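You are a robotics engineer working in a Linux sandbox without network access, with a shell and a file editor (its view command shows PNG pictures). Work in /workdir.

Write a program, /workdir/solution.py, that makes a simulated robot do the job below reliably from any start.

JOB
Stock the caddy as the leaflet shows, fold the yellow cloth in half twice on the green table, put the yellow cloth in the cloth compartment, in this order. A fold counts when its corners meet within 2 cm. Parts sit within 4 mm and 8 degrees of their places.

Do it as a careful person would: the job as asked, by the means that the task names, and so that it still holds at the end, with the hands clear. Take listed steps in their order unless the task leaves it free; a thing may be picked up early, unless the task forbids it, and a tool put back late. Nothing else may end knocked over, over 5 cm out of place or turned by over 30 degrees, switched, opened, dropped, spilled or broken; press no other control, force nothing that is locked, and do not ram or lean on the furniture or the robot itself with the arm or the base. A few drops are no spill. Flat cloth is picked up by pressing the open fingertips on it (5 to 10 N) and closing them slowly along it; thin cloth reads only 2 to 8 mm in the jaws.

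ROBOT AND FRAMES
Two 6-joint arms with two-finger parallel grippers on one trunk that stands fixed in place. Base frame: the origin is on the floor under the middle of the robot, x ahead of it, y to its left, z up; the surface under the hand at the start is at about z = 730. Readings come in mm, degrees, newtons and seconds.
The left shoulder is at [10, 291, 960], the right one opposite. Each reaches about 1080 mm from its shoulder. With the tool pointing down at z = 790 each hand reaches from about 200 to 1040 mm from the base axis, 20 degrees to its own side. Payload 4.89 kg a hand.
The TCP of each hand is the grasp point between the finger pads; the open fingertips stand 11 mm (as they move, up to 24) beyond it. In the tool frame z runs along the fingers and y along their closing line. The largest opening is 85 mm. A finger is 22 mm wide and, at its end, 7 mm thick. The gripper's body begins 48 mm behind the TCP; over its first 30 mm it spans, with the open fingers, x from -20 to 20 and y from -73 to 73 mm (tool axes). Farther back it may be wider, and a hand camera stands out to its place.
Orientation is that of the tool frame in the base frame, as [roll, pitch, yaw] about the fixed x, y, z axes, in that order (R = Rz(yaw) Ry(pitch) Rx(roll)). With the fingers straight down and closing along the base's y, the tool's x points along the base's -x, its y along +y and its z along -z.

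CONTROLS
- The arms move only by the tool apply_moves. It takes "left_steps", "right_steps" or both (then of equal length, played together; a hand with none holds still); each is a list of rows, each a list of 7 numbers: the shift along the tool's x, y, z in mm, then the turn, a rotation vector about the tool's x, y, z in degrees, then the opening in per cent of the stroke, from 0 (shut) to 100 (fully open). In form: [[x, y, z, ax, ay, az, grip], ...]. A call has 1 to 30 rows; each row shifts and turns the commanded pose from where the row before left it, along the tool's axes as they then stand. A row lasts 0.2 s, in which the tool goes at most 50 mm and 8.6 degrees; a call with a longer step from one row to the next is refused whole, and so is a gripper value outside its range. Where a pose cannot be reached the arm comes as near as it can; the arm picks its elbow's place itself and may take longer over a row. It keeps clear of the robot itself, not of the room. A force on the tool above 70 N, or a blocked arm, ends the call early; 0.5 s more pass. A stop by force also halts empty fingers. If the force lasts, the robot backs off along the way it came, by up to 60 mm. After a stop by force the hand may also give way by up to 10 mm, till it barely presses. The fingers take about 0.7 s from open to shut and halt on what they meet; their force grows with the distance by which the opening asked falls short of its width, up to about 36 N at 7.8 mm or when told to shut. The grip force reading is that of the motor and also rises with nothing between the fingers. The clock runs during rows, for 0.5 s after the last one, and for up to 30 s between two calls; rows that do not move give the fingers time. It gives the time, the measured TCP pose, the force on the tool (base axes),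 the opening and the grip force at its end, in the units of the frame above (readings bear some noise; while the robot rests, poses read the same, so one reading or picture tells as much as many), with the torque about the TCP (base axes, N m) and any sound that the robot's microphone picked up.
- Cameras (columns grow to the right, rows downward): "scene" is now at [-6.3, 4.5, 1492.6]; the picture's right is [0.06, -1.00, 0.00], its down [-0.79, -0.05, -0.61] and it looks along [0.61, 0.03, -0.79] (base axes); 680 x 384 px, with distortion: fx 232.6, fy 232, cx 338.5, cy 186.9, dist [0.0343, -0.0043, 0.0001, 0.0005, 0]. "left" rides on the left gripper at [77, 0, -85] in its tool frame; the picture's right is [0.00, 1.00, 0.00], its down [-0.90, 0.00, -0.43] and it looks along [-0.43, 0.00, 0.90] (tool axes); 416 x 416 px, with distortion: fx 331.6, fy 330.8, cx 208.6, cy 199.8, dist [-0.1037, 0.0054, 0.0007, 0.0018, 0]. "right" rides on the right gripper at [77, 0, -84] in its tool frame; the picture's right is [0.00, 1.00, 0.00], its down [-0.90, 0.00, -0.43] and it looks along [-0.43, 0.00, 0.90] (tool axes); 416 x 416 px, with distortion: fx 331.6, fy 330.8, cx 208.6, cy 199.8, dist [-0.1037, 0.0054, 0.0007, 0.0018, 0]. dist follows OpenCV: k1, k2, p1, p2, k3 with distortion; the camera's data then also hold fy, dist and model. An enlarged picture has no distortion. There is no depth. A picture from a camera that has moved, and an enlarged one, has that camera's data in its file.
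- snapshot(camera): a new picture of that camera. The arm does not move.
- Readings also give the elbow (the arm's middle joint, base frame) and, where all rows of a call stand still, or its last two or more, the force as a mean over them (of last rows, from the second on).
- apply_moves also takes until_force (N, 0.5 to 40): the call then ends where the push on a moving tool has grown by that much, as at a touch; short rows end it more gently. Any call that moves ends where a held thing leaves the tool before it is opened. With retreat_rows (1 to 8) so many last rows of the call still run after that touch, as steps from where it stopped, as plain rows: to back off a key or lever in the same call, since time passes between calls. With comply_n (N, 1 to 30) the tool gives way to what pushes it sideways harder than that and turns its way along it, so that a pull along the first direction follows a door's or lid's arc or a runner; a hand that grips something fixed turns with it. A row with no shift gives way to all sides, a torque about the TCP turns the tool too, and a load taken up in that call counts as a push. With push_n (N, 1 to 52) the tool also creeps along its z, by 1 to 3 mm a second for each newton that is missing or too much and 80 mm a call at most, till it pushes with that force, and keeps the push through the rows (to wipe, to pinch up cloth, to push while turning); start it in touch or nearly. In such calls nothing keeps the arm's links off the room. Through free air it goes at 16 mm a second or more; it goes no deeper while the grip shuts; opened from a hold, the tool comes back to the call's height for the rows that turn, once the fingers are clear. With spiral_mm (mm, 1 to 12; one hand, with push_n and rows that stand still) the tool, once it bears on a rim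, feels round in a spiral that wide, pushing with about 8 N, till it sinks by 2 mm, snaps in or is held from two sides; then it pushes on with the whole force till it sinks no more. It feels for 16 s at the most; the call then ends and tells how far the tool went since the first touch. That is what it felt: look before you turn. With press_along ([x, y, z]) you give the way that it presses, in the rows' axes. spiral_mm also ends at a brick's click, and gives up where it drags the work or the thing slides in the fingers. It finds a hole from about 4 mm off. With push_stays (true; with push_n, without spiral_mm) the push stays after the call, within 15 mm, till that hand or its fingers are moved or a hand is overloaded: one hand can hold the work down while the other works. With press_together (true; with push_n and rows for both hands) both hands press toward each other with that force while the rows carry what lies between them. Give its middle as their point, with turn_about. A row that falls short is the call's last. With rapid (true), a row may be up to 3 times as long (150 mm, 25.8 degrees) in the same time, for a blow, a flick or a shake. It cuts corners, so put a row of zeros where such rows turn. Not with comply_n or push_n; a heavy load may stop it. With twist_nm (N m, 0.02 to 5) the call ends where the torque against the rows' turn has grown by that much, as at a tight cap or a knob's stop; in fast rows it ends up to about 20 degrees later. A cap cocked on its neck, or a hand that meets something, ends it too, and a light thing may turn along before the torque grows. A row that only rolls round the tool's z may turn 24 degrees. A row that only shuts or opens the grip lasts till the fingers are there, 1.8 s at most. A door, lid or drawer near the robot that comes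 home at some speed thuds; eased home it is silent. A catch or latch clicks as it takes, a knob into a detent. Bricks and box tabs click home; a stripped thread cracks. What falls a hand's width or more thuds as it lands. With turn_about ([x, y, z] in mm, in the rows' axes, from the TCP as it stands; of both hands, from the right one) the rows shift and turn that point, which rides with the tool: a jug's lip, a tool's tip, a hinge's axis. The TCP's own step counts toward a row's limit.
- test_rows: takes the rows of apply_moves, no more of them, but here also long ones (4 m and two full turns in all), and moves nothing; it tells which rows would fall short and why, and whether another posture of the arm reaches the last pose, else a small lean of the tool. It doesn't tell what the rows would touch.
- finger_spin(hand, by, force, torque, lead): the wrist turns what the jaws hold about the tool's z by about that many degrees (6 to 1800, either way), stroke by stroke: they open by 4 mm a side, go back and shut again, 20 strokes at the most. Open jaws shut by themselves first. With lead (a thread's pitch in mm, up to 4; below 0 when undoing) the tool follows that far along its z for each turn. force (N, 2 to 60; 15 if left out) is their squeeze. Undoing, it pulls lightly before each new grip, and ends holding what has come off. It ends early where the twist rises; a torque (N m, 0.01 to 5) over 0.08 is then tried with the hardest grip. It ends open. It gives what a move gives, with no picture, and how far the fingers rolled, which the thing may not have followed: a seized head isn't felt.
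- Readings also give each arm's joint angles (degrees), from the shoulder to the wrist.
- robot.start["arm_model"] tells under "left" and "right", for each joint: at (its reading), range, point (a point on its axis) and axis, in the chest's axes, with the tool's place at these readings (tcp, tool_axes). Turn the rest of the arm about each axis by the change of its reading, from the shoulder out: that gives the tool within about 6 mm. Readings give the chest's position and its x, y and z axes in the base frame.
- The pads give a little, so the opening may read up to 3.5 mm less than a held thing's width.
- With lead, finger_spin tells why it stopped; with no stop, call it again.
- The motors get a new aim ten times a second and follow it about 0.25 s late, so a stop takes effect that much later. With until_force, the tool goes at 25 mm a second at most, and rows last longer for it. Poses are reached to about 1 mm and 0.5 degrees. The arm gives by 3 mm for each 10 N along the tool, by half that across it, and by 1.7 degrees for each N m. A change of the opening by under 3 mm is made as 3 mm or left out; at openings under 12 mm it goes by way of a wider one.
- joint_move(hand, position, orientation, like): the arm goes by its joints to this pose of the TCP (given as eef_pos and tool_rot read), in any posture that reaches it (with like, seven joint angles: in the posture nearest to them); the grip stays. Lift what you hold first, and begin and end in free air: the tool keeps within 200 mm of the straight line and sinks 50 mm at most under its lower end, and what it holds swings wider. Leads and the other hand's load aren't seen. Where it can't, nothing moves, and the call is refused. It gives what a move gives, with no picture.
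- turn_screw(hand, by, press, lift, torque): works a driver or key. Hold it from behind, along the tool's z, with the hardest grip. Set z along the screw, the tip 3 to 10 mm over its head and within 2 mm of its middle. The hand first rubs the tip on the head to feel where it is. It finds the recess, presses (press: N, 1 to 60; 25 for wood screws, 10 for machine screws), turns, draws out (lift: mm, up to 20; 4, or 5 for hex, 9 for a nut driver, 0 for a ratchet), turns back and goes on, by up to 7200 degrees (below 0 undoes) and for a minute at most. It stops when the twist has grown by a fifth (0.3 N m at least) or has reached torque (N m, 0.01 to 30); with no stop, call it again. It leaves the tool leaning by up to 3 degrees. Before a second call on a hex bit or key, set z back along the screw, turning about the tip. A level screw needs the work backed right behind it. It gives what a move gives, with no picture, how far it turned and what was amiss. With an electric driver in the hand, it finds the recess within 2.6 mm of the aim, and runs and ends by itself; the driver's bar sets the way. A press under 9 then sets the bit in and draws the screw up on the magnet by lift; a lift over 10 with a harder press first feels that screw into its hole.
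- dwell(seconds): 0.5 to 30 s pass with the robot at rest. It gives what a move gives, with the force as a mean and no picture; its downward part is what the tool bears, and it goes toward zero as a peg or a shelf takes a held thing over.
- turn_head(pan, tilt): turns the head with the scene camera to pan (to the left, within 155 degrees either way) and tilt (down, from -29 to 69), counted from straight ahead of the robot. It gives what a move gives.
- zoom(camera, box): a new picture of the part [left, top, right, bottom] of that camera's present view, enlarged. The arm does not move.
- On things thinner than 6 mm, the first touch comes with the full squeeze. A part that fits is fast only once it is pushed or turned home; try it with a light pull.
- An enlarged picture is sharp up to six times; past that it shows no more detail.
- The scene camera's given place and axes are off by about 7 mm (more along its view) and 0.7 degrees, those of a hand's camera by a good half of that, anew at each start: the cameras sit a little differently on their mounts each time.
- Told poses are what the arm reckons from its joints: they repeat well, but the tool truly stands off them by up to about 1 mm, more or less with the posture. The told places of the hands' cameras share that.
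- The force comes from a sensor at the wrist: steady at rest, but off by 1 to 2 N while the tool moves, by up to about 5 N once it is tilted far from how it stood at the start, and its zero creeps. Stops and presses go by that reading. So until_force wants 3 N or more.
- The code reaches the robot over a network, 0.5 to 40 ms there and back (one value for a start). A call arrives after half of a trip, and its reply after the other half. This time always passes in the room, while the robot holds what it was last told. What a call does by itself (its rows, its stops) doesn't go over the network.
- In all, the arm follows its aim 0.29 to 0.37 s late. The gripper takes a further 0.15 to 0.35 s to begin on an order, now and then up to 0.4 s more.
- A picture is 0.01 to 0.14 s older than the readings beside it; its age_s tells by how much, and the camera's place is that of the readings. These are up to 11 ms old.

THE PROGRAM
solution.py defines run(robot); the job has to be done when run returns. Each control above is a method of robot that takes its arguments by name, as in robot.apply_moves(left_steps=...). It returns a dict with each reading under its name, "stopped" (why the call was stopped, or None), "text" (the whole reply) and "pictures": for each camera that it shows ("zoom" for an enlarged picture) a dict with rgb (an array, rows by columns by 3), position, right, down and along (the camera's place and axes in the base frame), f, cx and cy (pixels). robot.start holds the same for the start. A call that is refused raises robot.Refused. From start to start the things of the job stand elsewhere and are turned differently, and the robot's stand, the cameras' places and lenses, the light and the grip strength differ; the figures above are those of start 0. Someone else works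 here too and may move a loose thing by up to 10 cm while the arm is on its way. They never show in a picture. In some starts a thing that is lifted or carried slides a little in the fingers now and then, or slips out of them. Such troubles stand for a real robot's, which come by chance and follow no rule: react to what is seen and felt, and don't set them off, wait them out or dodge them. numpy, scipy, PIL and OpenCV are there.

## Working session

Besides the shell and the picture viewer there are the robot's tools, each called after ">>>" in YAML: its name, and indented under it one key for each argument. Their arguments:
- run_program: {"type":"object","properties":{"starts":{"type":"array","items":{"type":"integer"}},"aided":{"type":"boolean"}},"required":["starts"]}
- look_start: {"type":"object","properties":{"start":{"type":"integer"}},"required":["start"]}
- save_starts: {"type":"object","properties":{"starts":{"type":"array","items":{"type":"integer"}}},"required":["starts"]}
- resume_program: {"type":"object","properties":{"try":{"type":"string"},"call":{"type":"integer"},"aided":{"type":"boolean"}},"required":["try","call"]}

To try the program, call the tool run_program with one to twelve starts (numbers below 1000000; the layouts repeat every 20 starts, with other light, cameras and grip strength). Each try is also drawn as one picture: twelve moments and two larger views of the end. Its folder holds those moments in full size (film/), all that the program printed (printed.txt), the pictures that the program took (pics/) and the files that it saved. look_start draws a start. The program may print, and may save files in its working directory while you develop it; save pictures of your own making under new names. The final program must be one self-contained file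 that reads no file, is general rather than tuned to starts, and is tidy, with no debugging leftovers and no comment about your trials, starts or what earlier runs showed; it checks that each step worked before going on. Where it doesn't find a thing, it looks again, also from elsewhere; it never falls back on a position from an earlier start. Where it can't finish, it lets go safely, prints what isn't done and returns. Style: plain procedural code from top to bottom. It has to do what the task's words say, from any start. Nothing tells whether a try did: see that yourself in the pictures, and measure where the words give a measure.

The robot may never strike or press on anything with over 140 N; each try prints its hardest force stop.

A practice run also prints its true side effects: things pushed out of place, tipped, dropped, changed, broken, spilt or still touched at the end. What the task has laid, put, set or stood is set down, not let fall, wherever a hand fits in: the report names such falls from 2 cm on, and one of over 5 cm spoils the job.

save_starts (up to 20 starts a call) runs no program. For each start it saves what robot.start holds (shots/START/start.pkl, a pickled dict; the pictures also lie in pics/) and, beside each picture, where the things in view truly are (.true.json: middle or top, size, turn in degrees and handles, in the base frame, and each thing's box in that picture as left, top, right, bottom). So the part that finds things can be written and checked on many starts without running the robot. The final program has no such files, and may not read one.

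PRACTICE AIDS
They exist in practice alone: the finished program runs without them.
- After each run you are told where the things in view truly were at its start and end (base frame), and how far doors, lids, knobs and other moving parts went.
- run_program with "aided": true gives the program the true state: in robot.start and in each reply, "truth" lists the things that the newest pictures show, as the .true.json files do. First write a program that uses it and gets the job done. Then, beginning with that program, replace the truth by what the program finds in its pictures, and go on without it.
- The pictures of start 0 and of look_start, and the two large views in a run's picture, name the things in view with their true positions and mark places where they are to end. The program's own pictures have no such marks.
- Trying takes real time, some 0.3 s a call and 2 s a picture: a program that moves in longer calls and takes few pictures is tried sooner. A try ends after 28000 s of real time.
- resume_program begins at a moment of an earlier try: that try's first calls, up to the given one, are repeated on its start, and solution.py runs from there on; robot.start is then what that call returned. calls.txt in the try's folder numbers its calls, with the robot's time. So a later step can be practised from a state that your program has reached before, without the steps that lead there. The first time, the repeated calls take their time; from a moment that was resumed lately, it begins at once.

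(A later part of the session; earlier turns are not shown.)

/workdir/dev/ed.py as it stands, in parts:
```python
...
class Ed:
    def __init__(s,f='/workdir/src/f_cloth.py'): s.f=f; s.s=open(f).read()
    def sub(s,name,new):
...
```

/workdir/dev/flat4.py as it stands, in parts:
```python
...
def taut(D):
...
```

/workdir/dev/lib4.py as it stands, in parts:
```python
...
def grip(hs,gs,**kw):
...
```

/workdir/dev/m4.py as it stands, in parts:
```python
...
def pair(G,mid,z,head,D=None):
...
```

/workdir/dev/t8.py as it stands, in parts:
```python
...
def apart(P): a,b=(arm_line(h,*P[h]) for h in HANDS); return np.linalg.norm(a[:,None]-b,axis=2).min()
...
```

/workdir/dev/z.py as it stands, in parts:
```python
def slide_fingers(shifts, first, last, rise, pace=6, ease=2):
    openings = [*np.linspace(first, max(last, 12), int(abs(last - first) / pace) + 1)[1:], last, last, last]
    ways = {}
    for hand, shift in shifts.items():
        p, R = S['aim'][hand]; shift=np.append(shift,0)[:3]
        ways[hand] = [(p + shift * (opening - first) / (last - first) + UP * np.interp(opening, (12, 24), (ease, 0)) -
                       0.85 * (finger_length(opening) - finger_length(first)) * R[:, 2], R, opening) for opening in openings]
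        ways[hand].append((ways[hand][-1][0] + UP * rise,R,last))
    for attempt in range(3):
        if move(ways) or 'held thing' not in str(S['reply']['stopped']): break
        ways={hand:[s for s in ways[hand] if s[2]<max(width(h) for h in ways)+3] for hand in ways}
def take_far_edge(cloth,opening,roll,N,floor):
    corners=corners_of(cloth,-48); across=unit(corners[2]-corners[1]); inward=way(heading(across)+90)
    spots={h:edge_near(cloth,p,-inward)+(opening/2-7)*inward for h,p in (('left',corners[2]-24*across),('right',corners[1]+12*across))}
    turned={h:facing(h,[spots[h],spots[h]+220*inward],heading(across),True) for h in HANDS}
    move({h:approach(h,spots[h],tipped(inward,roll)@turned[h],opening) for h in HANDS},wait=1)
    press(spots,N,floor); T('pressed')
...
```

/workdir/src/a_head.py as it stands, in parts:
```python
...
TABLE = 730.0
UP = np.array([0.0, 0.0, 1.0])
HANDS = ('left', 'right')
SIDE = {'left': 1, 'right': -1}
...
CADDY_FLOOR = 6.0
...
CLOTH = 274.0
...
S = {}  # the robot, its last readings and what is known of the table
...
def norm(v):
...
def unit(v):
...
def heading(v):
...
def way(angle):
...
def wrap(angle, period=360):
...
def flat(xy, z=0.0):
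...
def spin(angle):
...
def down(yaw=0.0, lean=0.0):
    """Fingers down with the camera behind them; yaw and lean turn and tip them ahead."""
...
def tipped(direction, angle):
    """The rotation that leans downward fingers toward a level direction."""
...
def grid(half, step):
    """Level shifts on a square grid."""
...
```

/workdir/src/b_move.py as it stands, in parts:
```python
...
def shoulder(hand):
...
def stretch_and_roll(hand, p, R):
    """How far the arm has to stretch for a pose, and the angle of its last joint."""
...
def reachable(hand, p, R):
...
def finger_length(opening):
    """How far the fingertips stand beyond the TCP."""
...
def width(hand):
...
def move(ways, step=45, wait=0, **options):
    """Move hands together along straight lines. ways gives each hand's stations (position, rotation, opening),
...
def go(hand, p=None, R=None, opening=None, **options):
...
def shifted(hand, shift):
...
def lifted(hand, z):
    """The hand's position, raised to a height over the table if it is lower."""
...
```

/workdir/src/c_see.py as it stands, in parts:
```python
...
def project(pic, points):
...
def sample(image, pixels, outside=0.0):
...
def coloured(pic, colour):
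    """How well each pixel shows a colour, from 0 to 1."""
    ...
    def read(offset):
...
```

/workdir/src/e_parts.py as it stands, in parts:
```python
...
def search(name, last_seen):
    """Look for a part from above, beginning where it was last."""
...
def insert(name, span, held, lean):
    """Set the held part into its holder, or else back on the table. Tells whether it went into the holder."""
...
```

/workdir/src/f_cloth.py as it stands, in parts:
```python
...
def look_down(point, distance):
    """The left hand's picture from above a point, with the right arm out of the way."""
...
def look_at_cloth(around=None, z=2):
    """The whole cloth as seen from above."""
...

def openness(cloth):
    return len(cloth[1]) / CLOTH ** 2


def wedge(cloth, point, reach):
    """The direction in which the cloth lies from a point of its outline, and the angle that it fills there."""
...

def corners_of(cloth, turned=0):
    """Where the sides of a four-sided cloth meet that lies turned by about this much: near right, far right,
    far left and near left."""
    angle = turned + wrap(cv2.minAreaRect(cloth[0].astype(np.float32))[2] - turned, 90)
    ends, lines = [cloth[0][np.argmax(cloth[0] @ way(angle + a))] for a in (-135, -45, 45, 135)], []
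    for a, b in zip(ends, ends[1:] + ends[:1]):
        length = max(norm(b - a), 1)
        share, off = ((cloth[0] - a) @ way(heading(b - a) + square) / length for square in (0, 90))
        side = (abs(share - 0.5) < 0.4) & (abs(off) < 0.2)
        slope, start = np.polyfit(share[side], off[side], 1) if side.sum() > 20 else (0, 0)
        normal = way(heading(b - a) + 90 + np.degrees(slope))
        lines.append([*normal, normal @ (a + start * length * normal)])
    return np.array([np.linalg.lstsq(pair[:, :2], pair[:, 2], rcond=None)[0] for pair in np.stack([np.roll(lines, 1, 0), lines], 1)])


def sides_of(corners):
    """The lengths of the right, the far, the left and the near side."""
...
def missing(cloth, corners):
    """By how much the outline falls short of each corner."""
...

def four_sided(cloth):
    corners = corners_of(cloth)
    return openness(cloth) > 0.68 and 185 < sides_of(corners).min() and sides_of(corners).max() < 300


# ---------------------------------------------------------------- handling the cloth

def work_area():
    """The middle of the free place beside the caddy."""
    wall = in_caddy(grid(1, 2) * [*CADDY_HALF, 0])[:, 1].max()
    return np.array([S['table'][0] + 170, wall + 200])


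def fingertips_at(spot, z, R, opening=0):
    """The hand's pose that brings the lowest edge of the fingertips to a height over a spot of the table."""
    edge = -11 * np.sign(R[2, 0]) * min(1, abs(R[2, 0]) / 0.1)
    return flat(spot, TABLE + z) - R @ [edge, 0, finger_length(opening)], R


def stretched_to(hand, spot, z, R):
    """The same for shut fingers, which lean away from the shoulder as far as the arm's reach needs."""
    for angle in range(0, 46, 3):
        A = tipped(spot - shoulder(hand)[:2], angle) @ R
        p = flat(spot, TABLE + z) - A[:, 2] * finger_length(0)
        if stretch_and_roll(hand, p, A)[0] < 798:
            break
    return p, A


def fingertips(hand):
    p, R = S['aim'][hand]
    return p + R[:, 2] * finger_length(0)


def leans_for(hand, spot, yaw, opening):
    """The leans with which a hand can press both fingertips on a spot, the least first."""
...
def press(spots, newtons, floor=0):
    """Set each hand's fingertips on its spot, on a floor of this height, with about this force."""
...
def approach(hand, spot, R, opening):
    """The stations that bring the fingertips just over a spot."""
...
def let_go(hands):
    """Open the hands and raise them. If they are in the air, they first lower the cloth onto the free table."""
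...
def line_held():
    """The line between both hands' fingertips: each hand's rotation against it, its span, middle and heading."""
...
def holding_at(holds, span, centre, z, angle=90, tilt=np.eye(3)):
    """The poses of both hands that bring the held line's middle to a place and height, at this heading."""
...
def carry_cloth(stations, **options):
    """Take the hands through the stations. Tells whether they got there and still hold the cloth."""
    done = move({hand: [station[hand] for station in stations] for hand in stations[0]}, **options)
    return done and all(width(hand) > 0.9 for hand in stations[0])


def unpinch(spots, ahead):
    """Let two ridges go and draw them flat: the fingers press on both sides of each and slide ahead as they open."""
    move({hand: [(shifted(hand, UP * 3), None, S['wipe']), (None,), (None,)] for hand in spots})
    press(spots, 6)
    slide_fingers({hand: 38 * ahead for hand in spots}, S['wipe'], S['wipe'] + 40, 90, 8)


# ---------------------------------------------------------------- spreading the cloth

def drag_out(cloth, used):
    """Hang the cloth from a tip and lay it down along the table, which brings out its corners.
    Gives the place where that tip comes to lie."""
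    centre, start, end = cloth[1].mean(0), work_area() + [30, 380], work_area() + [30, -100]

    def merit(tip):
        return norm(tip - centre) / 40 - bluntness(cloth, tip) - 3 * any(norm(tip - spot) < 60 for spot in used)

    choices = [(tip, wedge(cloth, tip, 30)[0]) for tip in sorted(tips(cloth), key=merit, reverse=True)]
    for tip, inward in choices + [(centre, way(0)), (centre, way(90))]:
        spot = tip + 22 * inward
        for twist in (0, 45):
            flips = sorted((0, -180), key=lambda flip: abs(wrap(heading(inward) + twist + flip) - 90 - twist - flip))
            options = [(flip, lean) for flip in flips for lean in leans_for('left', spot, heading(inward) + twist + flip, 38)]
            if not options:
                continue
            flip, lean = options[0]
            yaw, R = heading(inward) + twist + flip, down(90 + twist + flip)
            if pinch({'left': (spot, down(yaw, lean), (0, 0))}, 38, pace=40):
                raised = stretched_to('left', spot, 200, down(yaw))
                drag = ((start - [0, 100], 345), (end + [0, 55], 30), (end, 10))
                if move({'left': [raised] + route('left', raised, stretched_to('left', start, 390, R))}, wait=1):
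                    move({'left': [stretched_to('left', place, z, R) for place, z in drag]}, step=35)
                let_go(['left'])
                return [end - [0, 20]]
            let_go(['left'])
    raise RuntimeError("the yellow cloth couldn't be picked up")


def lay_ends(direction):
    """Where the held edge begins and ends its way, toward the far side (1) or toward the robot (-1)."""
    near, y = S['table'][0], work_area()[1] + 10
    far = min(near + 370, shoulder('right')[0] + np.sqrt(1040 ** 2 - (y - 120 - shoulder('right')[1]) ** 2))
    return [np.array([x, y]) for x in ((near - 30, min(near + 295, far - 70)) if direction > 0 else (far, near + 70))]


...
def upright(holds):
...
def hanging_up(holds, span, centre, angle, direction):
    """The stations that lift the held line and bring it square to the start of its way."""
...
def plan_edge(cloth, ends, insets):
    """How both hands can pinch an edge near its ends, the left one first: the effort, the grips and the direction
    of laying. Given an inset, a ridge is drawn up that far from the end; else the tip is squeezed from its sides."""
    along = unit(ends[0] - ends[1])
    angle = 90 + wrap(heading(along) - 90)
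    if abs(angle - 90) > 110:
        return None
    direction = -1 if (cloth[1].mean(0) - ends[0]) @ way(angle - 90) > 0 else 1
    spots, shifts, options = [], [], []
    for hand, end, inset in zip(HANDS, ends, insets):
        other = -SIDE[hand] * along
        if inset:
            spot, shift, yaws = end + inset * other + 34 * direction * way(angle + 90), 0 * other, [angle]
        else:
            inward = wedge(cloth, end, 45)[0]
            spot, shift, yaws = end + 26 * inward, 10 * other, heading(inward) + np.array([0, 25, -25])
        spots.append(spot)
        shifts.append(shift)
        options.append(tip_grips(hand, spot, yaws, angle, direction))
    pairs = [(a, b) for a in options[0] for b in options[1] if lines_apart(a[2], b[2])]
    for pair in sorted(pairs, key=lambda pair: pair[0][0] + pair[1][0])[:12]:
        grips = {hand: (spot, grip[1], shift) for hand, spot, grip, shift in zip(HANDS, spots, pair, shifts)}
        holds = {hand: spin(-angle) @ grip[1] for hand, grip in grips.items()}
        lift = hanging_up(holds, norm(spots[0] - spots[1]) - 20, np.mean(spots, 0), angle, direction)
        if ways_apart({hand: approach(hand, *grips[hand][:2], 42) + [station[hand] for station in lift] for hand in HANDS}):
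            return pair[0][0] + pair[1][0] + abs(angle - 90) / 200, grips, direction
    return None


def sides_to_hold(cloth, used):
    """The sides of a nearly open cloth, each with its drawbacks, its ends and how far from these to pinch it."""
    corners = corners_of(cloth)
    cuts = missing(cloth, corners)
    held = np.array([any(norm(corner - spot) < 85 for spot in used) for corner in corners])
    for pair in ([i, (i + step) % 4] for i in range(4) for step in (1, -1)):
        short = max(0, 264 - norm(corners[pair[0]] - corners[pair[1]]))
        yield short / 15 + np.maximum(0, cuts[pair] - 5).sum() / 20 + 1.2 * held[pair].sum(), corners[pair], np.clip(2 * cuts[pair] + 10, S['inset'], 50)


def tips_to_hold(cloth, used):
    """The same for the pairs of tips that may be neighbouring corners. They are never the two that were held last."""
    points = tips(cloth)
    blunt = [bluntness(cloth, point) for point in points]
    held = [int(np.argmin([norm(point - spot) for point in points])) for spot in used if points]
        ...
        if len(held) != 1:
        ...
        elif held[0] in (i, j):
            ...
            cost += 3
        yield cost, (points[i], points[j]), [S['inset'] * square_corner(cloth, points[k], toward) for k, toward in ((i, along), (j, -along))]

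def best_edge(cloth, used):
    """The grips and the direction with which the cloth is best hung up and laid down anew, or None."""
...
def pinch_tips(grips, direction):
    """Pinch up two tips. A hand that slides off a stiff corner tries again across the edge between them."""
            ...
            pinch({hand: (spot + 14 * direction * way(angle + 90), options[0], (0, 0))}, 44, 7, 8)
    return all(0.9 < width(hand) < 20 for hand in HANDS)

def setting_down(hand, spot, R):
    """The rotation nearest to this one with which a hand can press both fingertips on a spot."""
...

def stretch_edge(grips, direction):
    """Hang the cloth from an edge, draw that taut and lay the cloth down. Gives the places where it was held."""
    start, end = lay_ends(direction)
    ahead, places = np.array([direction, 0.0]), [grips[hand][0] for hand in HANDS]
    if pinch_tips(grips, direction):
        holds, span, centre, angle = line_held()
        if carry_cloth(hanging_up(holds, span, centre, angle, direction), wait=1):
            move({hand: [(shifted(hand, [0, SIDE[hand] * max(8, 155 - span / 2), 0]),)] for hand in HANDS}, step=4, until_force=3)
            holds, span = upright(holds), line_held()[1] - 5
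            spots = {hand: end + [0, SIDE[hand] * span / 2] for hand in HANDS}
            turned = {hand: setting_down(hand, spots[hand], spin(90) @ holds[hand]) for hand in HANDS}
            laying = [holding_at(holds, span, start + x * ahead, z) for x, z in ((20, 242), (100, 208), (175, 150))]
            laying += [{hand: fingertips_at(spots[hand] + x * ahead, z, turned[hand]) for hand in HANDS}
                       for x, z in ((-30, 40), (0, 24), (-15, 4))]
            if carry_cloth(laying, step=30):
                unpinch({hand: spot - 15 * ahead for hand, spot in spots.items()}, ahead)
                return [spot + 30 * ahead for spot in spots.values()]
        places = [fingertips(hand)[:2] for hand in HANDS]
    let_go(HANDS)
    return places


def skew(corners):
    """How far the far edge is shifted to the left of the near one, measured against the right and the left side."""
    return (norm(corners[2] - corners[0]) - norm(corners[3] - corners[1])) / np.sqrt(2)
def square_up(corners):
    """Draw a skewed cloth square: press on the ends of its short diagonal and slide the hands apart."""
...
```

```bash
cd /workdir && for r in 025 028 029 030 031; do for d in runs/${r}_start*; do grep -H "STOP" $d/log.txt | grep -v "push on\|until\|held thing" | cut -c6-230; done; done | head -30; grep -B3 -m1 "STOP.*force" runs/031_start11/log.txt | grep -v TRACE | cut -c1-220
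```

```text
025_start0/log.txt:#40 89.4 appl stretch_edge:1332 (l [781.3 284.0 1028.9] F [0.80 -1.9 0.10] w 2.1 gf 6) (r [779.5 21.0 1029.4] F [0.00 1.6 -0.30] w 1.6 gf 35) STOP 6 (right hand): the force on the tool changed by as much as
025_start0/log.txt:#63 150.1 appl stretch_edge:1332 (l [426.3 254.9 1028.8] F [0.60 -2.2 0.50] w 2.1 gf 36) (r [425.4 49.6 1030.1] F [0.40 2.1 0.50] w 2.1 gf 36) STOP 6 (right hand): the force on the tool changed by as much a
025_start0/log.txt:#103 263.1 appl stretch_edge:1332 (l [779.1 276.3 994.3] F [0.60 -1.9 -0.10] w 2.3 gf 5) (r [781.5 29.6 992.8] F [0.40 1.9 0.10] w 2.1 gf 36) STOP 4 (right hand): the force on the tool changed by as much as
025_start1/log.txt:#40 88.1 appl stretch_edge:1332 (l [826.5 316.2 1027.9] F [0.10 -1.40 0.00] w 2.1 gf 11) (r [819.0 84.9 1027.9] F [0.80 2.8 -0.30] w 2.1 gf 27) STOP 5 (left hand): the force on the tool changed by as much a
025_start1/log.txt:#49 114.0 appl stretch_edge:1332 (l [824.9 321.8 1030.3] F [-0.10 -2.2 0.00] w 2.7 gf 27) (r [819.8 80.5 1029.0] F [0.60 2.9 -0.20] w 2.1 gf 27) STOP 6 (left hand): the force on the tool changed by as much 
025_start1/log.txt:#59 140.4 appl stretch_edge:1332 (l [824.8 319.8 1030.3] F [0.00 -2.0 -0.60] w 4.0 gf 5) (r [819.4 84.4 1028.4] F [0.80 3.4 -0.20] w 2.1 gf 27) STOP 6 (left hand): the force on the tool changed by as much a
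025_start1/log.txt:#68 164.6 appl stretch_edge:1332 (l [826.4 311.0 1028.3] F [-0.50 -2.9 -0.40] w 3.1 gf 22) (r [819.8 90.1 1028.0] F [1.20 4.1 -0.70] w 2.3 gf 27) STOP 4 (right hand): the force on the tool changed by as muc
025_start1/log.txt:#78 189.5 appl stretch_edge:1332 (l [825.7 313.8 1028.6] F [-0.20 -3.3 0.10] w 2.7 gf 23) (r [819.2 86.4 1028.3] F [0.80 4.5 -0.40] w 2.3 gf 27) STOP 8 (right hand): the force on the tool changed by as much
025_start1/log.txt:#88 212.9 appl stretch_edge:1332 (l [826.4 305.7 1028.6] F [-0.50 -2.3 0.30] w 2.7 gf 27) (r [819.8 95.2 1027.4] F [0.60 2.9 -0.70] w 2.3 gf 27) STOP 5 (left hand): the force on the tool changed by as much 
025_start1/log.txt:#98 237.2 appl stretch_edge:1332 (l [826.6 307.9 1027.9] F [-0.20 -1.8 0.80] w 8.4 gf 24) (r [819.0 93.8 1027.2] F [1.20 2.8 -0.70] w 2.3 gf 26) STOP 6 (left hand): the force on the tool changed by as much 
025_start1/log.txt:#108 261.3 appl stretch_edge:1332 (l [825.9 302.7 1029.1] F [-0.50 -2.6 0.80] w 2.7 gf 27) (r [819.8 96.7 1028.4] F [0.70 3.0 -0.90] w 2.3 gf 27) STOP 4 (left hand): the force on the tool changed by as much
025_start1/log.txt:#118 285.2 appl stretch_edge:1332 (l [826.7 304.5 1028.4] F [0.20 -0.60 0.30] w 2.7 gf 27) (r [819.6 98.2 1027.3] F [1.00 1.7 -0.50] w 2.3 gf 26) STOP 5 (left hand): the force on the tool changed by as much
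025_start1/log.txt:#129 309.6 appl stretch_edge:1332 (l [826.1 299.9 1028.2] F [0.00 -1.20 0.20] w 3.1 gf 26) (r [818.8 100.3 1028.4] F [1.40 2.8 -0.80] w 2.3 gf 27) STOP 4 (left hand): the force on the tool changed by as muc
025_start1/log.txt:#139 334.7 appl stretch_edge:1332 (l [827.2 300.6 1028.1] F [-0.10 -1.40 0.20] w 3.1 gf 27) (r [819.7 98.8 1027.7] F [0.70 3.4 -0.20] w 2.3 gf 27) STOP 4 (left hand): the force on the tool changed by as muc
025_start1/log.txt:#150 361.7 appl stretch_edge:1332 (l [826.7 303.4 1028.6] F [0.30 -2.4 0.00] w 2.7 gf 26) (r [819.8 94.4 1028.6] F [1.20 3.0 -0.80] w 2.3 gf 27) STOP 5 (left hand): the force on the tool changed by as much 
025_start1/log.txt:#160 389.3 appl stretch_edge:1332 (l [825.0 317.7 1029.5] F [0.20 -1.7 0.00] w 7.1 gf 14) (r [820.4 85.1 1028.0] F [1.00 3.0 -0.40] w 2.3 gf 27) STOP 7 (left hand): the force on the tool changed by as much 
025_start1/log.txt:#169 414.0 appl stretch_edge:1332 (l [826.6 309.5 1028.1] F [-0.60 -2.7 0.10] w 3.6 gf 26) (r [819.0 90.7 1028.0] F [1.20 3.6 -0.30] w 2.1 gf 28) STOP 5 (left hand): the force on the tool changed by as much
025_start1/log.txt:#179 439.6 appl stretch_edge:1332 (l [826.8 312.6 1028.6] F [-0.50 -2.4 0.20] w 3.6 gf 27) (r [819.6 89.9 1028.9] F [0.90 3.1 -0.20] w 2.3 gf 27) STOP 5 (left hand): the force on the tool changed by as much
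025_start1/log.txt:#189 466.4 appl stretch_edge:1332 (l [826.0 303.7 1029.7] F [-0.80 -2.2 0.30] w 4.0 gf 27) (r [819.8 97.6 1027.0] F [1.00 3.0 -0.10] w 2.3 gf 27) STOP 5 (right hand): the force on the tool changed by as muc
025_start1/log.txt:#209 519.6 appl stretch_edge:1332 (l [472.0 316.9 1030.0] F [0.30 -2.1 -0.30] w 2.1 gf 9) (r [471.2 87.7 1029.2] F [-0.10 1.40 0.20] w 2.1 gf 26) STOP 5 (left hand): the force on the tool changed by as much
025_start1/log.txt:#219 547.1 appl stretch_edge:1332 (l [470.2 314.5 1028.6] F [-0.20 -2.7 -0.20] w 2.3 gf 5) (r [471.1 86.8 1029.2] F [-0.10 2.3 0.00] w 2.1 gf 27) STOP 4 (left hand): the force on the tool changed by as much
025_start1/log.txt:#229 572.8 appl stretch_edge:1332 (l [470.7 308.4 1028.3] F [-0.60 -2.7 0.40] w 3.1 gf 3) (r [470.5 96.9 1028.6] F [-0.20 1.5 -0.40] w 2.3 gf 26) STOP 4 (right hand): the force on the tool changed by as muc
025_start1/log.txt:#239 597.4 appl stretch_edge:1332 (l [471.0 310.8 1028.3] F [0.10 -2.7 0.50] w 2.7 gf 27) (r [470.3 95.3 1029.8] F [-0.10 2.3 -0.30] w 2.3 gf 27) STOP 6 (left hand): the force on the tool changed by as much
025_start1/log.txt:#249 622.2 appl stretch_edge:1332 (l [470.5 313.2 1029.1] F [-0.60 -3.9 0.50] w 2.7 gf 27) (r [470.4 90.8 1028.1] F [-0.60 3.7 -0.30] w 2.3 gf 27) STOP 6 (right hand): the force on the tool changed by as mu
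025_start1/log.txt:#261 649.2 appl stretch_edge:1332 (l [470.3 308.7 1028.6] F [-0.50 -2.4 0.60] w 2.3 gf 27) (r [469.9 98.0 1028.8] F [-0.30 1.20 0.20] w 2.3 gf 27) STOP 5 (left hand): the force on the tool changed by as muc
025_start1/log.txt:#271 677.0 appl stretch_edge:1332 (l [471.9 309.3 1029.7] F [-0.30 -1.7 0.60] w 2.7 gf 27) (r [469.8 94.3 1028.0] F [0.00 0.60 -0.20] w 2.3 gf 26) STOP 6 (left hand): the force on the tool changed by as muc
025_start1/log.txt:#282 707.0 appl stretch_edge:1332 (l [472.2 307.7 1030.0] F [-0.20 -2.4 0.30] w 2.7 gf 26) (r [469.6 99.4 1028.8] F [0.20 1.30 0.10] w 2.1 gf 27) STOP 5 (left hand): the force on the tool changed by as much
025_start1/log.txt:#292 734.7 appl stretch_edge:1332 (l [471.4 309.3 1029.4] F [0.10 -1.40 -0.40] w 2.3 gf 27) (r [470.3 95.5 1029.1] F [0.00 0.50 0.10] w 2.1 gf 27) STOP 6 (right hand): the force on the tool changed by as mu
025_start1/log.txt:#301 761.0 appl stretch_edge:1332 (l [471.3 306.3 1028.5] F [-0.80 -2.3 0.30] w 2.3 gf 27) (r [469.9 98.5 1027.6] F [-0.30 1.9 0.10] w 2.1 gf 27) STOP 6 (right hand): the force on the tool changed by as muc
025_start1/log.txt:#311 788.8 appl stretch_edge:1332 (l [471.8 307.4 1029.8] F [-0.70 -2.0 -0.50] w 2.7 gf 27) (r [470.3 101.3 1028.1] F [0.00 0.90 0.20] w 2.1 gf 27) STOP 5 (left hand): the force on the tool changed by as mu
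PINCH pinch_tips True (l [520.6 381.9] 1.9 35) (r [557.1 164.2] 3.0 8)
#41 83.9 appl carry_cloth:1275 (l [725.7 360.9 1028.7] F [0.40 -0.50 -0.30] w 1.9 gf 34) (r [723.0 159.9 1028.7] F [0.10 0.20 0.10] w 3.0 gf 8)
#42 86.0 appl stretch_edge:1448 (l [726.2 383.7 1028.6] F [0.10 -0.80 0.10] w 1.9 gf 36) (r [722.7 137.5 1028.7] F [0.00 0.70 -0.20] w 3.0 gf 8) STOP 8 (left hand): the force on the tool changed by as much as was as
```

```bash
cd /workdir && for d in runs/0{25,28,29,30,31}_start*; do grep -v "^TRACE\|^ " $d/log.txt | grep -B2 "STOP" | grep -v "^--" | grep -B2 -E "STOP.*(70|above|blocked|overload)" | cut -c1-200 | sed "s|^|${d#runs/} |"; done | head -16
```

```text
028_start0 #149 373.1 appl press:1194 (l [449.9 222.9 755.7] F [0.40 0.30 0.50] w 0.00 gf 22)
028_start0 #150 375.1 appl press:1194 (l [449.9 223.1 754.9] F [0.20 -0.20 0.80] w 0.00 gf 21)
028_start0 #151 376.4 appl press:1194 (l [450.5 222.6 754.9] F [1.5 -0.20 0.00] w 0.00 gf 21) STOP 2 (left hand): the force on the tool passed its limit at 70 N (th
029_start11 #52 101.2 appl press:1206 (l [425.0 371.0 755.5] F [-1.5 -0.70 2.0] w 12.6 gf 1) (r [425.7 155.4 754.3] F [0.20 -0.20 0.30] w 11.8 gf 0)
029_start11 #53 102.2 appl press:1206 (l [425.0 370.6 756.4] F [0.00 0.10 2.3] w 12.6 gf 0) (r [425.6 155.3 754.2] F [0.40 1.10 2.2] w 11.8 gf 0)
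029_start11 #54 103.7 appl press:1206 (l [426.5 370.8 755.8] F [-0.50 -0.30 0.90] w 12.9 gf 0) (r [425.5 155.2 754.2] F [-0.20 -0.40 1.7] w 11.8 gf 0) STOP 2 (left hand): the force on the tool passed its limit at
029_start11 #55 104.7 appl press:1206 (l [426.9 371.0 757.5] F [1.30 0.70 1.00] w 11.8 gf 1) (r [425.7 154.9 754.4] F [0.60 -0.20 -0.30] w 11.8 gf 0) STOP 2 (left hand): the force on the tool passed its limit at 
029_start11 #56 105.7 appl press:1206 (l [427.5 370.8 755.3] F [1.20 -0.10 5.3] w 11.8 gf 0) (r [426.9 154.8 754.2] F [-0.40 -1.20 2.4] w 11.8 gf 0) STOP 2 (left hand): the force on the tool passed its limit at 7
029_start11 --
029_start11 #72 134.8 appl press:1206 (l [371.6 347.1 753.3] F [-0.30 -0.50 2.1] w 43.7 gf 0)
029_start11 #73 135.8 appl press:1206 (l [371.3 347.1 753.2] F [0.80 -0.40 1.6] w 44.4 gf 2)
029_start11 #74 141.2 appl slide_fingers:1223 (l [371.5 346.4 755.0] F [-7.5 -1.00 29.3] w 0.00 gf 28) STOP 9 (left hand): the force on the tool passed its limit at 70 N (th
029_start11 #79 155.2 appl press:1206 (l [389.4 374.1 753.6] F [-0.60 0.10 1.7] w 42.5 gf 0) (r [412.0 152.1 752.0] F [-0.80 -0.20 2.0] w 42.5 gf 0)
029_start11 #80 156.1 appl press:1206 (l [389.5 374.0 753.1] F [0.70 -0.70 7.5] w 43.7 gf 3) (r [411.7 152.1 752.0] F [-0.50 -2.0 6.2] w 42.5 gf 0)
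029_start11 #81 157.8 appl slide_fingers:1223 (l [391.2 374.1 755.4] F [-3.4 -1.20 18.8] w 9.2 gf 0) (r [411.1 154.4 754.3] F [-1.6 -2.0 5.2] w 10.0 gf 0) STOP 5 (left hand): the force on the tool passed its limi
029_start11 --
```

```bash
cd /workdir && cat dev/ed.py && python3 - <<'E'
import sys; sys.path.insert(0,'dev')
import re
p='src/f_cloth.py'; t=open(p).read()
def sub(name,new):
    global t
    m=re.search(r'^def %s\(.*?(?=^def |^# ---|\Z)'%name,t,re.S|re.M); assert m,name
    t=t[:m.start()]+(new.strip('\n')+'\n\n\n' if new.strip() else '')+t[m.end():]
def rep(a,b):
    global t
    assert t.count(a)==1,(a,t.count(a)); t=t.replace(a,b)

sub('openness','''
def find_table_edge():
    """Note where the green top begins, as the left hand's camera sees it from above."""
    near, right, left = S['table']
    pic = look_down(work_area() - [60, 0], 490)
    offsets = grid(40, 1).reshape(81, 81, 3) * [1, 5, 0]
    green = sample(coloured(pic, 'table'), project(pic, offsets + [near, work_area()[1], TABLE])).mean(1)
    if green.max() > 0.2 and green[0] < green.max() / 2:
        S['table'] = (near + offsets[np.argmax(green > green.max() / 2), 0, 0], right, left)


def openness(cloth):
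    return len(cloth[1]) / CLOTH ** 2
''')
sub('corners_of','''
def extremes(cloth, turned=0):
    """The outermost points of a four-sided cloth that lies turned by about this much: near right, far right,
    far left and near left."""
    angle = turned + wrap(cv2.minAreaRect(cloth[0].astype(np.float32))[2] - turned, 90)
    return np.array([cloth[0][np.argmax(cloth[0] @ way(angle + a))] for a in (-135, -45, 45, 135)])


def corners_of(cloth, turned=0):
    """Where its sides meet, in the same order."""
    ends, lines = extremes(cloth, turned), []
    for a, b in zip(ends, np.roll(ends, -1, 0)):
        length = max(norm(b - a), 1)
        share, off = ((cloth[0] - a) @ way(heading(b - a) + square) / length for square in (0, 90))
        side = (abs(share - 0.5) < 0.4) & (abs(off) < 0.2)
        slope, start = np.polyfit(share[side], off[side], 1) if side.sum() > 20 else (0, 0)
        normal = way(heading(b - a) + 90 + np.degrees(slope))
        lines.append([*normal, normal @ (a + start * length * normal)])
    return np.array([np.linalg.lstsq(pair[:, :2], pair[:, 2], rcond=None)[0] for pair in np.stack([np.roll(lines, 1, 0), lines], 1)])
''')
sub('four_sided','''
def four_sided(cloth):
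    corners = corners_of(cloth)
    return openness(cloth) > 0.68 and 185 < sides_of(corners).min() and sides_of(corners).max() < 300


def faults(cloth):
    """How far each corner of a nearly open cloth is from lying flat. Up to 1 is as good as flat."""
    ends = extremes(cloth)
    shapes = [max(abs(wedge(cloth, end, 16)[1] - 104) / 22, abs(wedge(cloth, end, 40)[1] - 95) / 14, norm(end - corner) / 7)
              for end, corner in zip(ends, corners_of(cloth))]
    short = np.maximum(0, CLOTH - 4 - sides_of(ends))
    return shapes + (short + np.roll(short, 1)) / 30


def skew(cloth):
    """How far the far edge is shifted to the left of the near one, measured against the right and the left side."""
    ends = extremes(cloth)
    return (norm(ends[2] - ends[0]) - norm(ends[3] - ends[1])) / np.sqrt(2)


def cloth_end(cloth, point, outward):
    """A point near the outline, moved along a direction to where the cloth ends."""
    along, aside = ((cloth[0] - point) @ way(heading(outward) + square) for square in (0, 90))
    return point + outward * along[(abs(aside) < 12) & (abs(along) < 40)].max(initial=-40)


def folded(cloth, times, allowance):
    """Whether the outline is that of the cloth folded once or twice, with no layer standing out."""
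    corners = corners_of(cloth, FOLD_HEADING - 180)
    excess = sides_of(corners) - np.array([3 - times, 1, 3 - times, 1]) * CLOTH / 2
    return (-10 - allowance < excess.min() and excess.max() < 6 + allowance and
            missing(cloth, corners).max() < 9 + allowance and abs(openness(cloth) - 0.5 ** times) < 0.022 + allowance / 400)
''')
sub('stretched_to','''
def stretched_to(hand, spot, z, R):
    """The same for shut fingers, which lean away from the shoulder or toward it as far as the arm's reach needs."""
    away = spot - shoulder(hand)[:2]
    for angle in range(0, 46, 3):
        A = tipped(away, angle if norm(away) > 600 else -angle) @ R
        p = flat(spot, TABLE + z) - A[:, 2] * finger_length(0)
        if STRETCH[0] + 5 < stretch_and_roll(hand, p, A)[0] < STRETCH[1] - 5:
            break
    return p, A
''')
sub('slide_fingers','''
def slide_fingers(shifts, first, last, rise, pace=6, ease=2):
    """Open or shut the fingers along the cloth while each hand moves by its shift, then raise the hands.
    They ease off where they are nearly shut, and go on when a ridge gives way between them."""
    openings = [*np.linspace(first, max(last, 12), int(abs(last - first) / pace) + 1)[1:], last, last, last]
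    ways = {}
    for hand, shift in shifts.items():
        p, R = S['aim'][hand]
        ways[hand] = [(p + shift * (opening - first) / (last - first) + UP * np.interp(opening, (12, 24), (ease, 0)) -
                       0.85 * (finger_length(opening) - finger_length(first)) * R[:, 2], R, opening) for opening in openings]
        ways[hand].append((ways[hand][-1][0] + UP * rise, R, last))
    for attempt in range(3):
        if move(ways) or last > first or 'held thing' not in str(S['reply']['stopped']):
            break
        ways = {hand: [station for station in ways[hand] if station[2] < max(map(width, ways)) + 3] for hand in ways}
''')
sub('pinch','''
def touch(grips, opening, newtons, floor=0):
    """Press each hand's fingertips on its spot, turned as given. Tells whether the hands got there."""
    arrived = move({hand: approach(hand, *grip[:2], opening) for hand, grip in grips.items()}, wait=1)
    if arrived:
        press({hand: grip[0] for hand, grip in grips.items()}, newtons, floor)
    return arrived


def holding(hands):
    return all(0.9 < width(hand) < 20 for hand in hands)


def pinch(grips, opening, newtons=6, pace=6, floor=0):
    """Pinch up the cloth, shifting the hands while the fingers shut. Tells whether every hand holds cloth."""
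    if touch(grips, opening, newtons, floor):
        slide_fingers({hand: flat(grip[2]) for hand, grip in grips.items()}, opening, 0, 8, pace)
    return holding(grips)
''')
rep("    return done and all(width(hand) > 0.9 for hand in stations[0])","    return done and holding(stations[0])")
rep("    return all(0.9 < width(hand) < 20 for hand in HANDS)","    return holding(HANDS)")
sub('unpinch','''
def unpinch(spots, ahead):
    """Let two ridges go and draw them flat: the fingers press on both sides of each and slide ahead as they open."""
    move({hand: [(shifted(hand, UP * 3), None, 24), (None,), (None,)] for hand in spots})
    press(spots, 6)
    slide_fingers({hand: 38 * flat(ahead) for hand in spots}, 24, 64, 90, 8)


def iron(corner, inward, floor=0):
    """Wipe a corner flat: one left finger stays on the cloth while the other slides out over the corner.
    On a stack of layers the sliding finger rises a little."""
    spot, slope = corner + 60 * inward, floor / 5
    options = [(abs(lean) + abs(wrap(yaw - 30)) / 30, down(yaw, lean)) for yaw in heading(inward) + np.array([90, -90])
               for lean in leans_for('left', spot, yaw, 20) if lean in leans_for('left', spot - 31 * inward, yaw, 82)]
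    if options and touch({'left': (spot, tipped(-inward, slope) @ min(options, key=lambda option: option[0])[1])}, 20, 6, floor):
        slide_fingers({'left': 31 * flat(-inward, np.radians(slope))}, 20, 82, 70, 8)
''')
rep("if pinch({'left': (spot, down(yaw, lean), (0, 0))}, 38, pace=40):","if pinch({'left': (spot, down(yaw, lean), (0, 0))}, 38, pace=40, floor=CADDY_FLOOR * in_compartment(spot)):")
rep("((near - 30, min(near + 295, far - 70))","((near - 60, min(near + 295, far - 70))")
rep("return pair[0][0] + pair[1][0] + abs(angle - 90) / 200, grips, direction","return pair[0][0] + pair[1][0] + abs(angle - 90) / 200 + (direction < 0) * (0.4 + 2 * four_sided(cloth)), grips, direction")
rep("np.clip(2 * cuts[pair] + 10, S['inset'], 50)","np.clip(2 * cuts[pair] + 10, 22, 50)")
rep("[S['inset'] * square_corner","[22 * square_corner")
sub('stretch_edge','''
def stretch_edge(grips, direction):
    """Hang the cloth from an edge, draw that taut and lay the cloth down. On the way to the far side it is drawn
    up over the table's edge, which combs out tucked corners. Gives the places where it was held."""
    start, end = lay_ends(direction)
    ahead, places = np.array([direction, 0.0]), [grips[hand][0] for hand in HANDS]
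    if pinch_tips(grips, direction):
        holds, span, centre, angle = line_held()
        if carry_cloth(hanging_up(holds, span, centre, angle, direction), wait=1):
            move({hand: [(shifted(hand, [0, SIDE[hand] * max(8, 155 - span / 2), 0]),)] for hand in HANDS}, step=4, until_force=3)
            holds, span = upright(holds), line_held()[1] - 5
            spots = {hand: end + [0, SIDE[hand] * span / 2] for hand in HANDS}
            turned = {hand: setting_down(hand, spots[hand], spin(90) @ holds[hand]) for hand in HANDS}
            path = ((5, 90), (70, 60)) if direction > 0 else ((20, 242), (100, 208), (175, 150))
            laying = [holding_at(holds, span, start + x * ahead, z) for x, z in path]
            laying += [{hand: fingertips_at(spots[hand] + x * ahead, z, turned[hand]) for hand in HANDS}
                       for x, z in ((-30, 40), (0, 24), (-15, 4))]
            if carry_cloth(laying, step=30):
                unpinch({hand: spot - 15 * ahead for hand, spot in spots.items()}, ahead)
                return [spot + 30 * ahead for spot in spots.values()]
        places = [fingertips(hand)[:2] for hand in HANDS]
    let_go(HANDS)
    return places
''')
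t=t[:t.index("def skew(corners)")]+'''def square_up(cloth):
    """Draw a skewed cloth square: press on the ends of its short diagonal and slide the hands apart."""
    ends = extremes(cloth)[[3, 1] if skew(cloth) > 0 else [2, 0]]
    along = unit(ends[0] - ends[1])
    spots = {hand: end - SIDE[hand] * 48 * along for hand, end in zip(HANDS, ends)}
    if touch({hand: (spot, setting_down(hand, spot, down(heading(spot - shoulder(hand)[:2])))) for hand, spot in spots.items()}, 32, 5):
        move({hand: [(shifted(hand, SIDE[hand] * flat(along) * (2.3 + 0.38 * abs(skew(cloth)))),)] for hand in HANDS}, step=3)
    move({hand: [(lifted(hand, 90),)] for hand in HANDS})


def smooth(cloth, limit):
    """Iron a nearly open cloth and draw it square while that helps. Gives the cloth and whether it then lies flat."""
    strokes, pulls = np.zeros(4), 0
    while four_sided(cloth) and openness(cloth) > 0.8 and sides_of(corners_of(cloth)).min() > 222:
        corners, fault = corners_of(cloth), faults(cloth)
        tucked = missing(cloth, corners) > 7 * limit
        if (tucked & (strokes > 0)).any():
            break
        if not tucked.any() and abs(skew(cloth)) > 4.5 * max(limit, fault.max()) and pulls < 4:
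            square_up(cloth)
            pulls += 1
        elif fault.max() < limit:
            return cloth, abs(skew(cloth)) < 8 * limit
        elif strokes[fault.argmax()] < 3 and strokes.sum() < 8:
            for k in np.flatnonzero(tucked if tucked.any() else fault >= max(limit, 0.8 * fault.max())):
                iron(corners[k], unit(corners.mean(0) - corners[k]))
                strokes[k] += 1
        else:
            break
        cloth = look_at_cloth(work_area())
    return cloth, False


def spread(cloth):
    """Work the cloth until it lies flat and square, and give it as it then lies."""
    used, best, idle = [], 0, 0
    for attempt in range(30):
        best, idle = max(best, openness(cloth)), 0 if openness(cloth) > best + 0.04 else idle + 1
        plan = idle < 3 + 3 * (best > 0.75) and best_edge(cloth, used)
        if plan:
            used = stretch_edge(*plan)
        else:
            used, best = drag_out(cloth, used), 0
        cloth, lies_flat = smooth(look_at_cloth(work_area()), 1.1 + 0.05 * max(0, attempt - 5))
        if lies_flat:
            return cloth
    raise RuntimeError("the yellow cloth didn't come to lie flat")


# ---------------------------------------------------------------- folding the cloth

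def first_fold(cloth):
    """Lift the cloth by its middle line and lay it down doubled, with the crease toward the robot's right.
    The way down sweeps the hems back along the table and then keeps the cloth taut."""
    corners = corners_of(cloth)
    along = unit(corners[2:].sum(0) - corners[:2].sum(0))
    spots = {'left': corners[2:].mean(0) - 16 * along, 'right': corners[:2].mean(0) + 16 * along}
    grips = {hand: (spot, leaning(hand, [spot], heading(along) - 180, 0, 6 * SIDE[hand]), (0, 0)) for hand, spot in spots.items()}
    if not pinch(grips, 44, 9):
        return let_go(HANDS)
    holds, span, centre, angle = line_held()
    end, ahead = work_area() - [37, 0], way(FOLD_HEADING + 90)
    path = ((154, 140, 0), (142, 114, 0), (86, 106, 0), (48, 80, 0), (16, 41, 21), (0, 12, 35))
    stations = [holding_at(upright(holds), span - 3, end - back * ahead, z, FOLD_HEADING, tipped(-ahead, lean)) for back, z, lean in path]
    if not (carry_cloth([holding_at(holds, span - 3, centre, 150, angle), stations[0]], step=30, wait=2) and
            carry_cloth(stations[1:], step=18, wait=1)):
        return let_go(HANDS)
    move({hand: [(shifted(hand, UP * 4), None, 16), (None,), (None,), (shifted(hand, flat(36 * ahead, 24)),),
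                 (shifted(hand, flat(36 * ahead, 120)),)] for hand in HANDS}, step=20)


def leaning(hand, spots, yaw, first, step):
    """The rotation with the least lean, from the first on, with which a hand reaches each of these spots."""
    for lean in range(first, 41 * np.sign(step), step):
        if all(reachable(hand, *fingertips_at(spot, 0, down(yaw, lean))) for spot in spots):
            break
    return down(yaw, lean)


def second_fold(strip):
    """Lay the doubled cloth's far end on its near end. One finger of each hand stands on the cloth while the other
    rolls the end up against it; the right hand leans aside to leave room. Leaving, the fingers unroll the end."""
    corners = corners_of(strip, FOLD_HEADING - 180)
    across = unit(corners[2] - corners[1])
    ahead, angle = way(heading(across) + 90), heading(across)
    ends = {'left': corners[[2, 3]] - 24 * across, 'right': corners[[1, 0]] + 12 * across}
    spots = {hand: cloth_end(strip, ends[hand][0], -ahead) + 18 * ahead for hand in HANDS}
    goals = {hand: cloth_end(strip, ends[hand][1], ahead) - 40 * ahead - 3 * across for hand in HANDS}
    turned = {hand: leaning(hand, [spots[hand], goals[hand]], angle + flip, lean, 6)
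              for hand, flip, lean in (('left', -180, 0), ('right', 0, 28))}
    if touch({hand: (spots[hand], tipped(ahead, 4) @ turned[hand]) for hand in HANDS}, 50, 10, 2.3):
        slide_fingers({hand: flat(25 * ahead, -1.7) for hand in HANDS}, 50, 0, 0, ease=1)
    arc = ((0, 10, 0), (0.2, 55, 4.5), (0.45, 86, 12), (0.7, 68, 15), (0.9, 32, 15), (1, 10, 15))
    stations = [{hand: fingertips_at((1 - share) * (spots[hand] + 25 * ahead) + share * goals[hand], z, tipped(-ahead, lean) @ turned[hand])
                 for hand in HANDS} for share, z, lean in arc]
    if not (holding(HANDS) and carry_cloth(stations, step=18, wait=1)):
        return let_go(HANDS)
    move({hand: [(shifted(hand, UP * 2), None, 18), (None,), (None,)] +
          [fingertips_at(goals[hand] + x * ahead, z, tipped(ahead, 4) @ turned[hand], 18) for x, z in ((0, 11), (48, 11))]
          for hand in HANDS}, step=10)
    move({hand: [(lifted(hand, 130),)] for hand in HANDS})


def loose_corner(quarter, outward):
    """The corner of the twice folded cloth that lies most in a direction, and the direction of its diagonal."""
    corners = corners_of(quarter, FOLD_HEADING)
    k = np.argmax(corners @ outward)
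    return corners[k], unit(corners[k] - corners[k - 2])


# ---------------------------------------------------------------- putting the cloth away
# The folded cloth is slid till its loose corners stand out over the table's near edge, and is taken there by its faces.

def scooping(place, z, opening, lean):
    """The left hand's station that has its lower fingertip at a place and height, with the fingers slanting ahead."""
    R = tipped(way(0), 35) @ down(90, lean)
    return flat(place, TABLE + z) - R @ [0, opening / 2, finger_length(opening)], R, opening


def scoop_place(y):
    """The y nearest to this one at which the left hand can scoop at the table's edge, and the lean it needs there."""
    least = work_area()[1] - 75
    for lean in (0, 10, 20, 30):
        for place in ((S['table'][0] - 50, y) for y in np.arange(max(y, least + 1), least, -10)):
            if all(reachable('left', *scooping(place, z, 80, lean)[:2]) for z in (-24, 30, 110)):
                return place[1], lean
    raise RuntimeError("the table's edge is out of reach")


def slide_to_edge(quarter, outward):
    """Press on the folded cloth, turn its loose corners toward the robot and slide them out over the table's edge."""
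    corner, outward = loose_corner(quarter, outward)
    reach, yaw = 88, heading(outward) - 90
    spot = corner - reach * outward
    goal = np.array([S['table'][0] + reach - 44, scoop_place(spot[1])[0]])
    turning = np.array([max(spot[0], S['table'][0] + 150), goal[1]]) if abs(wrap(yaw - 90)) > 20 else goal
    lean = next((lean for lean in leans_for('left', spot, yaw, 76)), 0)
    if touch({'left': (spot, down(yaw, lean))}, 76, 5, 7):
        p = S['aim']['left'][0]
        offset = (p - flat(spot)) @ down(yaw, lean)
        move({'left': [(flat(place) + down(angle, lean) @ offset, down(angle, lean))
                       for place, angle in ((turning, yaw), (turning, 90), (goal, 90))]}, step=14, wait=1)
    go('left', lifted('left', 90))


def scoop(quarter):
    """Take the overhanging corners with one finger under them and one above. Gives the place of the grip, the
    hand's lean and the length of cloth beyond the grip, or None."""
    near, (first, last) = S['table'][0], np.sort(quarter[0][:, 0])[[0, -1]]
    y = quarter[0][quarter[0][:, 0] < first + 25][:, 1].mean()
    lean = scoop_place(y)[1] ### lean at this y
    return None
'''
open('/tmp/f_new.py','w').write(t)
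E
```

```text
import re
class Ed:
    def __init__(s,f='/workdir/src/f_cloth.py'): s.f=f; s.s=open(f).read()
    def sub(s,name,new):
        m=re.search(r'^def '+name+r'\(.*?(?=^def |^# ----|^@cache|\Z)',s.s,re.S|re.M); assert m,name
        s.s=s.s[:m.start()]+(new.strip('\n')+'\n\n\n' if new else '')+s.s[m.end():]
    def rep(s,a,b):
        assert s.s.count(a)==1,(s.s.count(a),a); s.s=s.s.replace(a,b)
    def save(s): open(s.f,'w').write(re.sub(r'\n{4,}','\n\n\n',s.s).rstrip('\n')+'\n')
```

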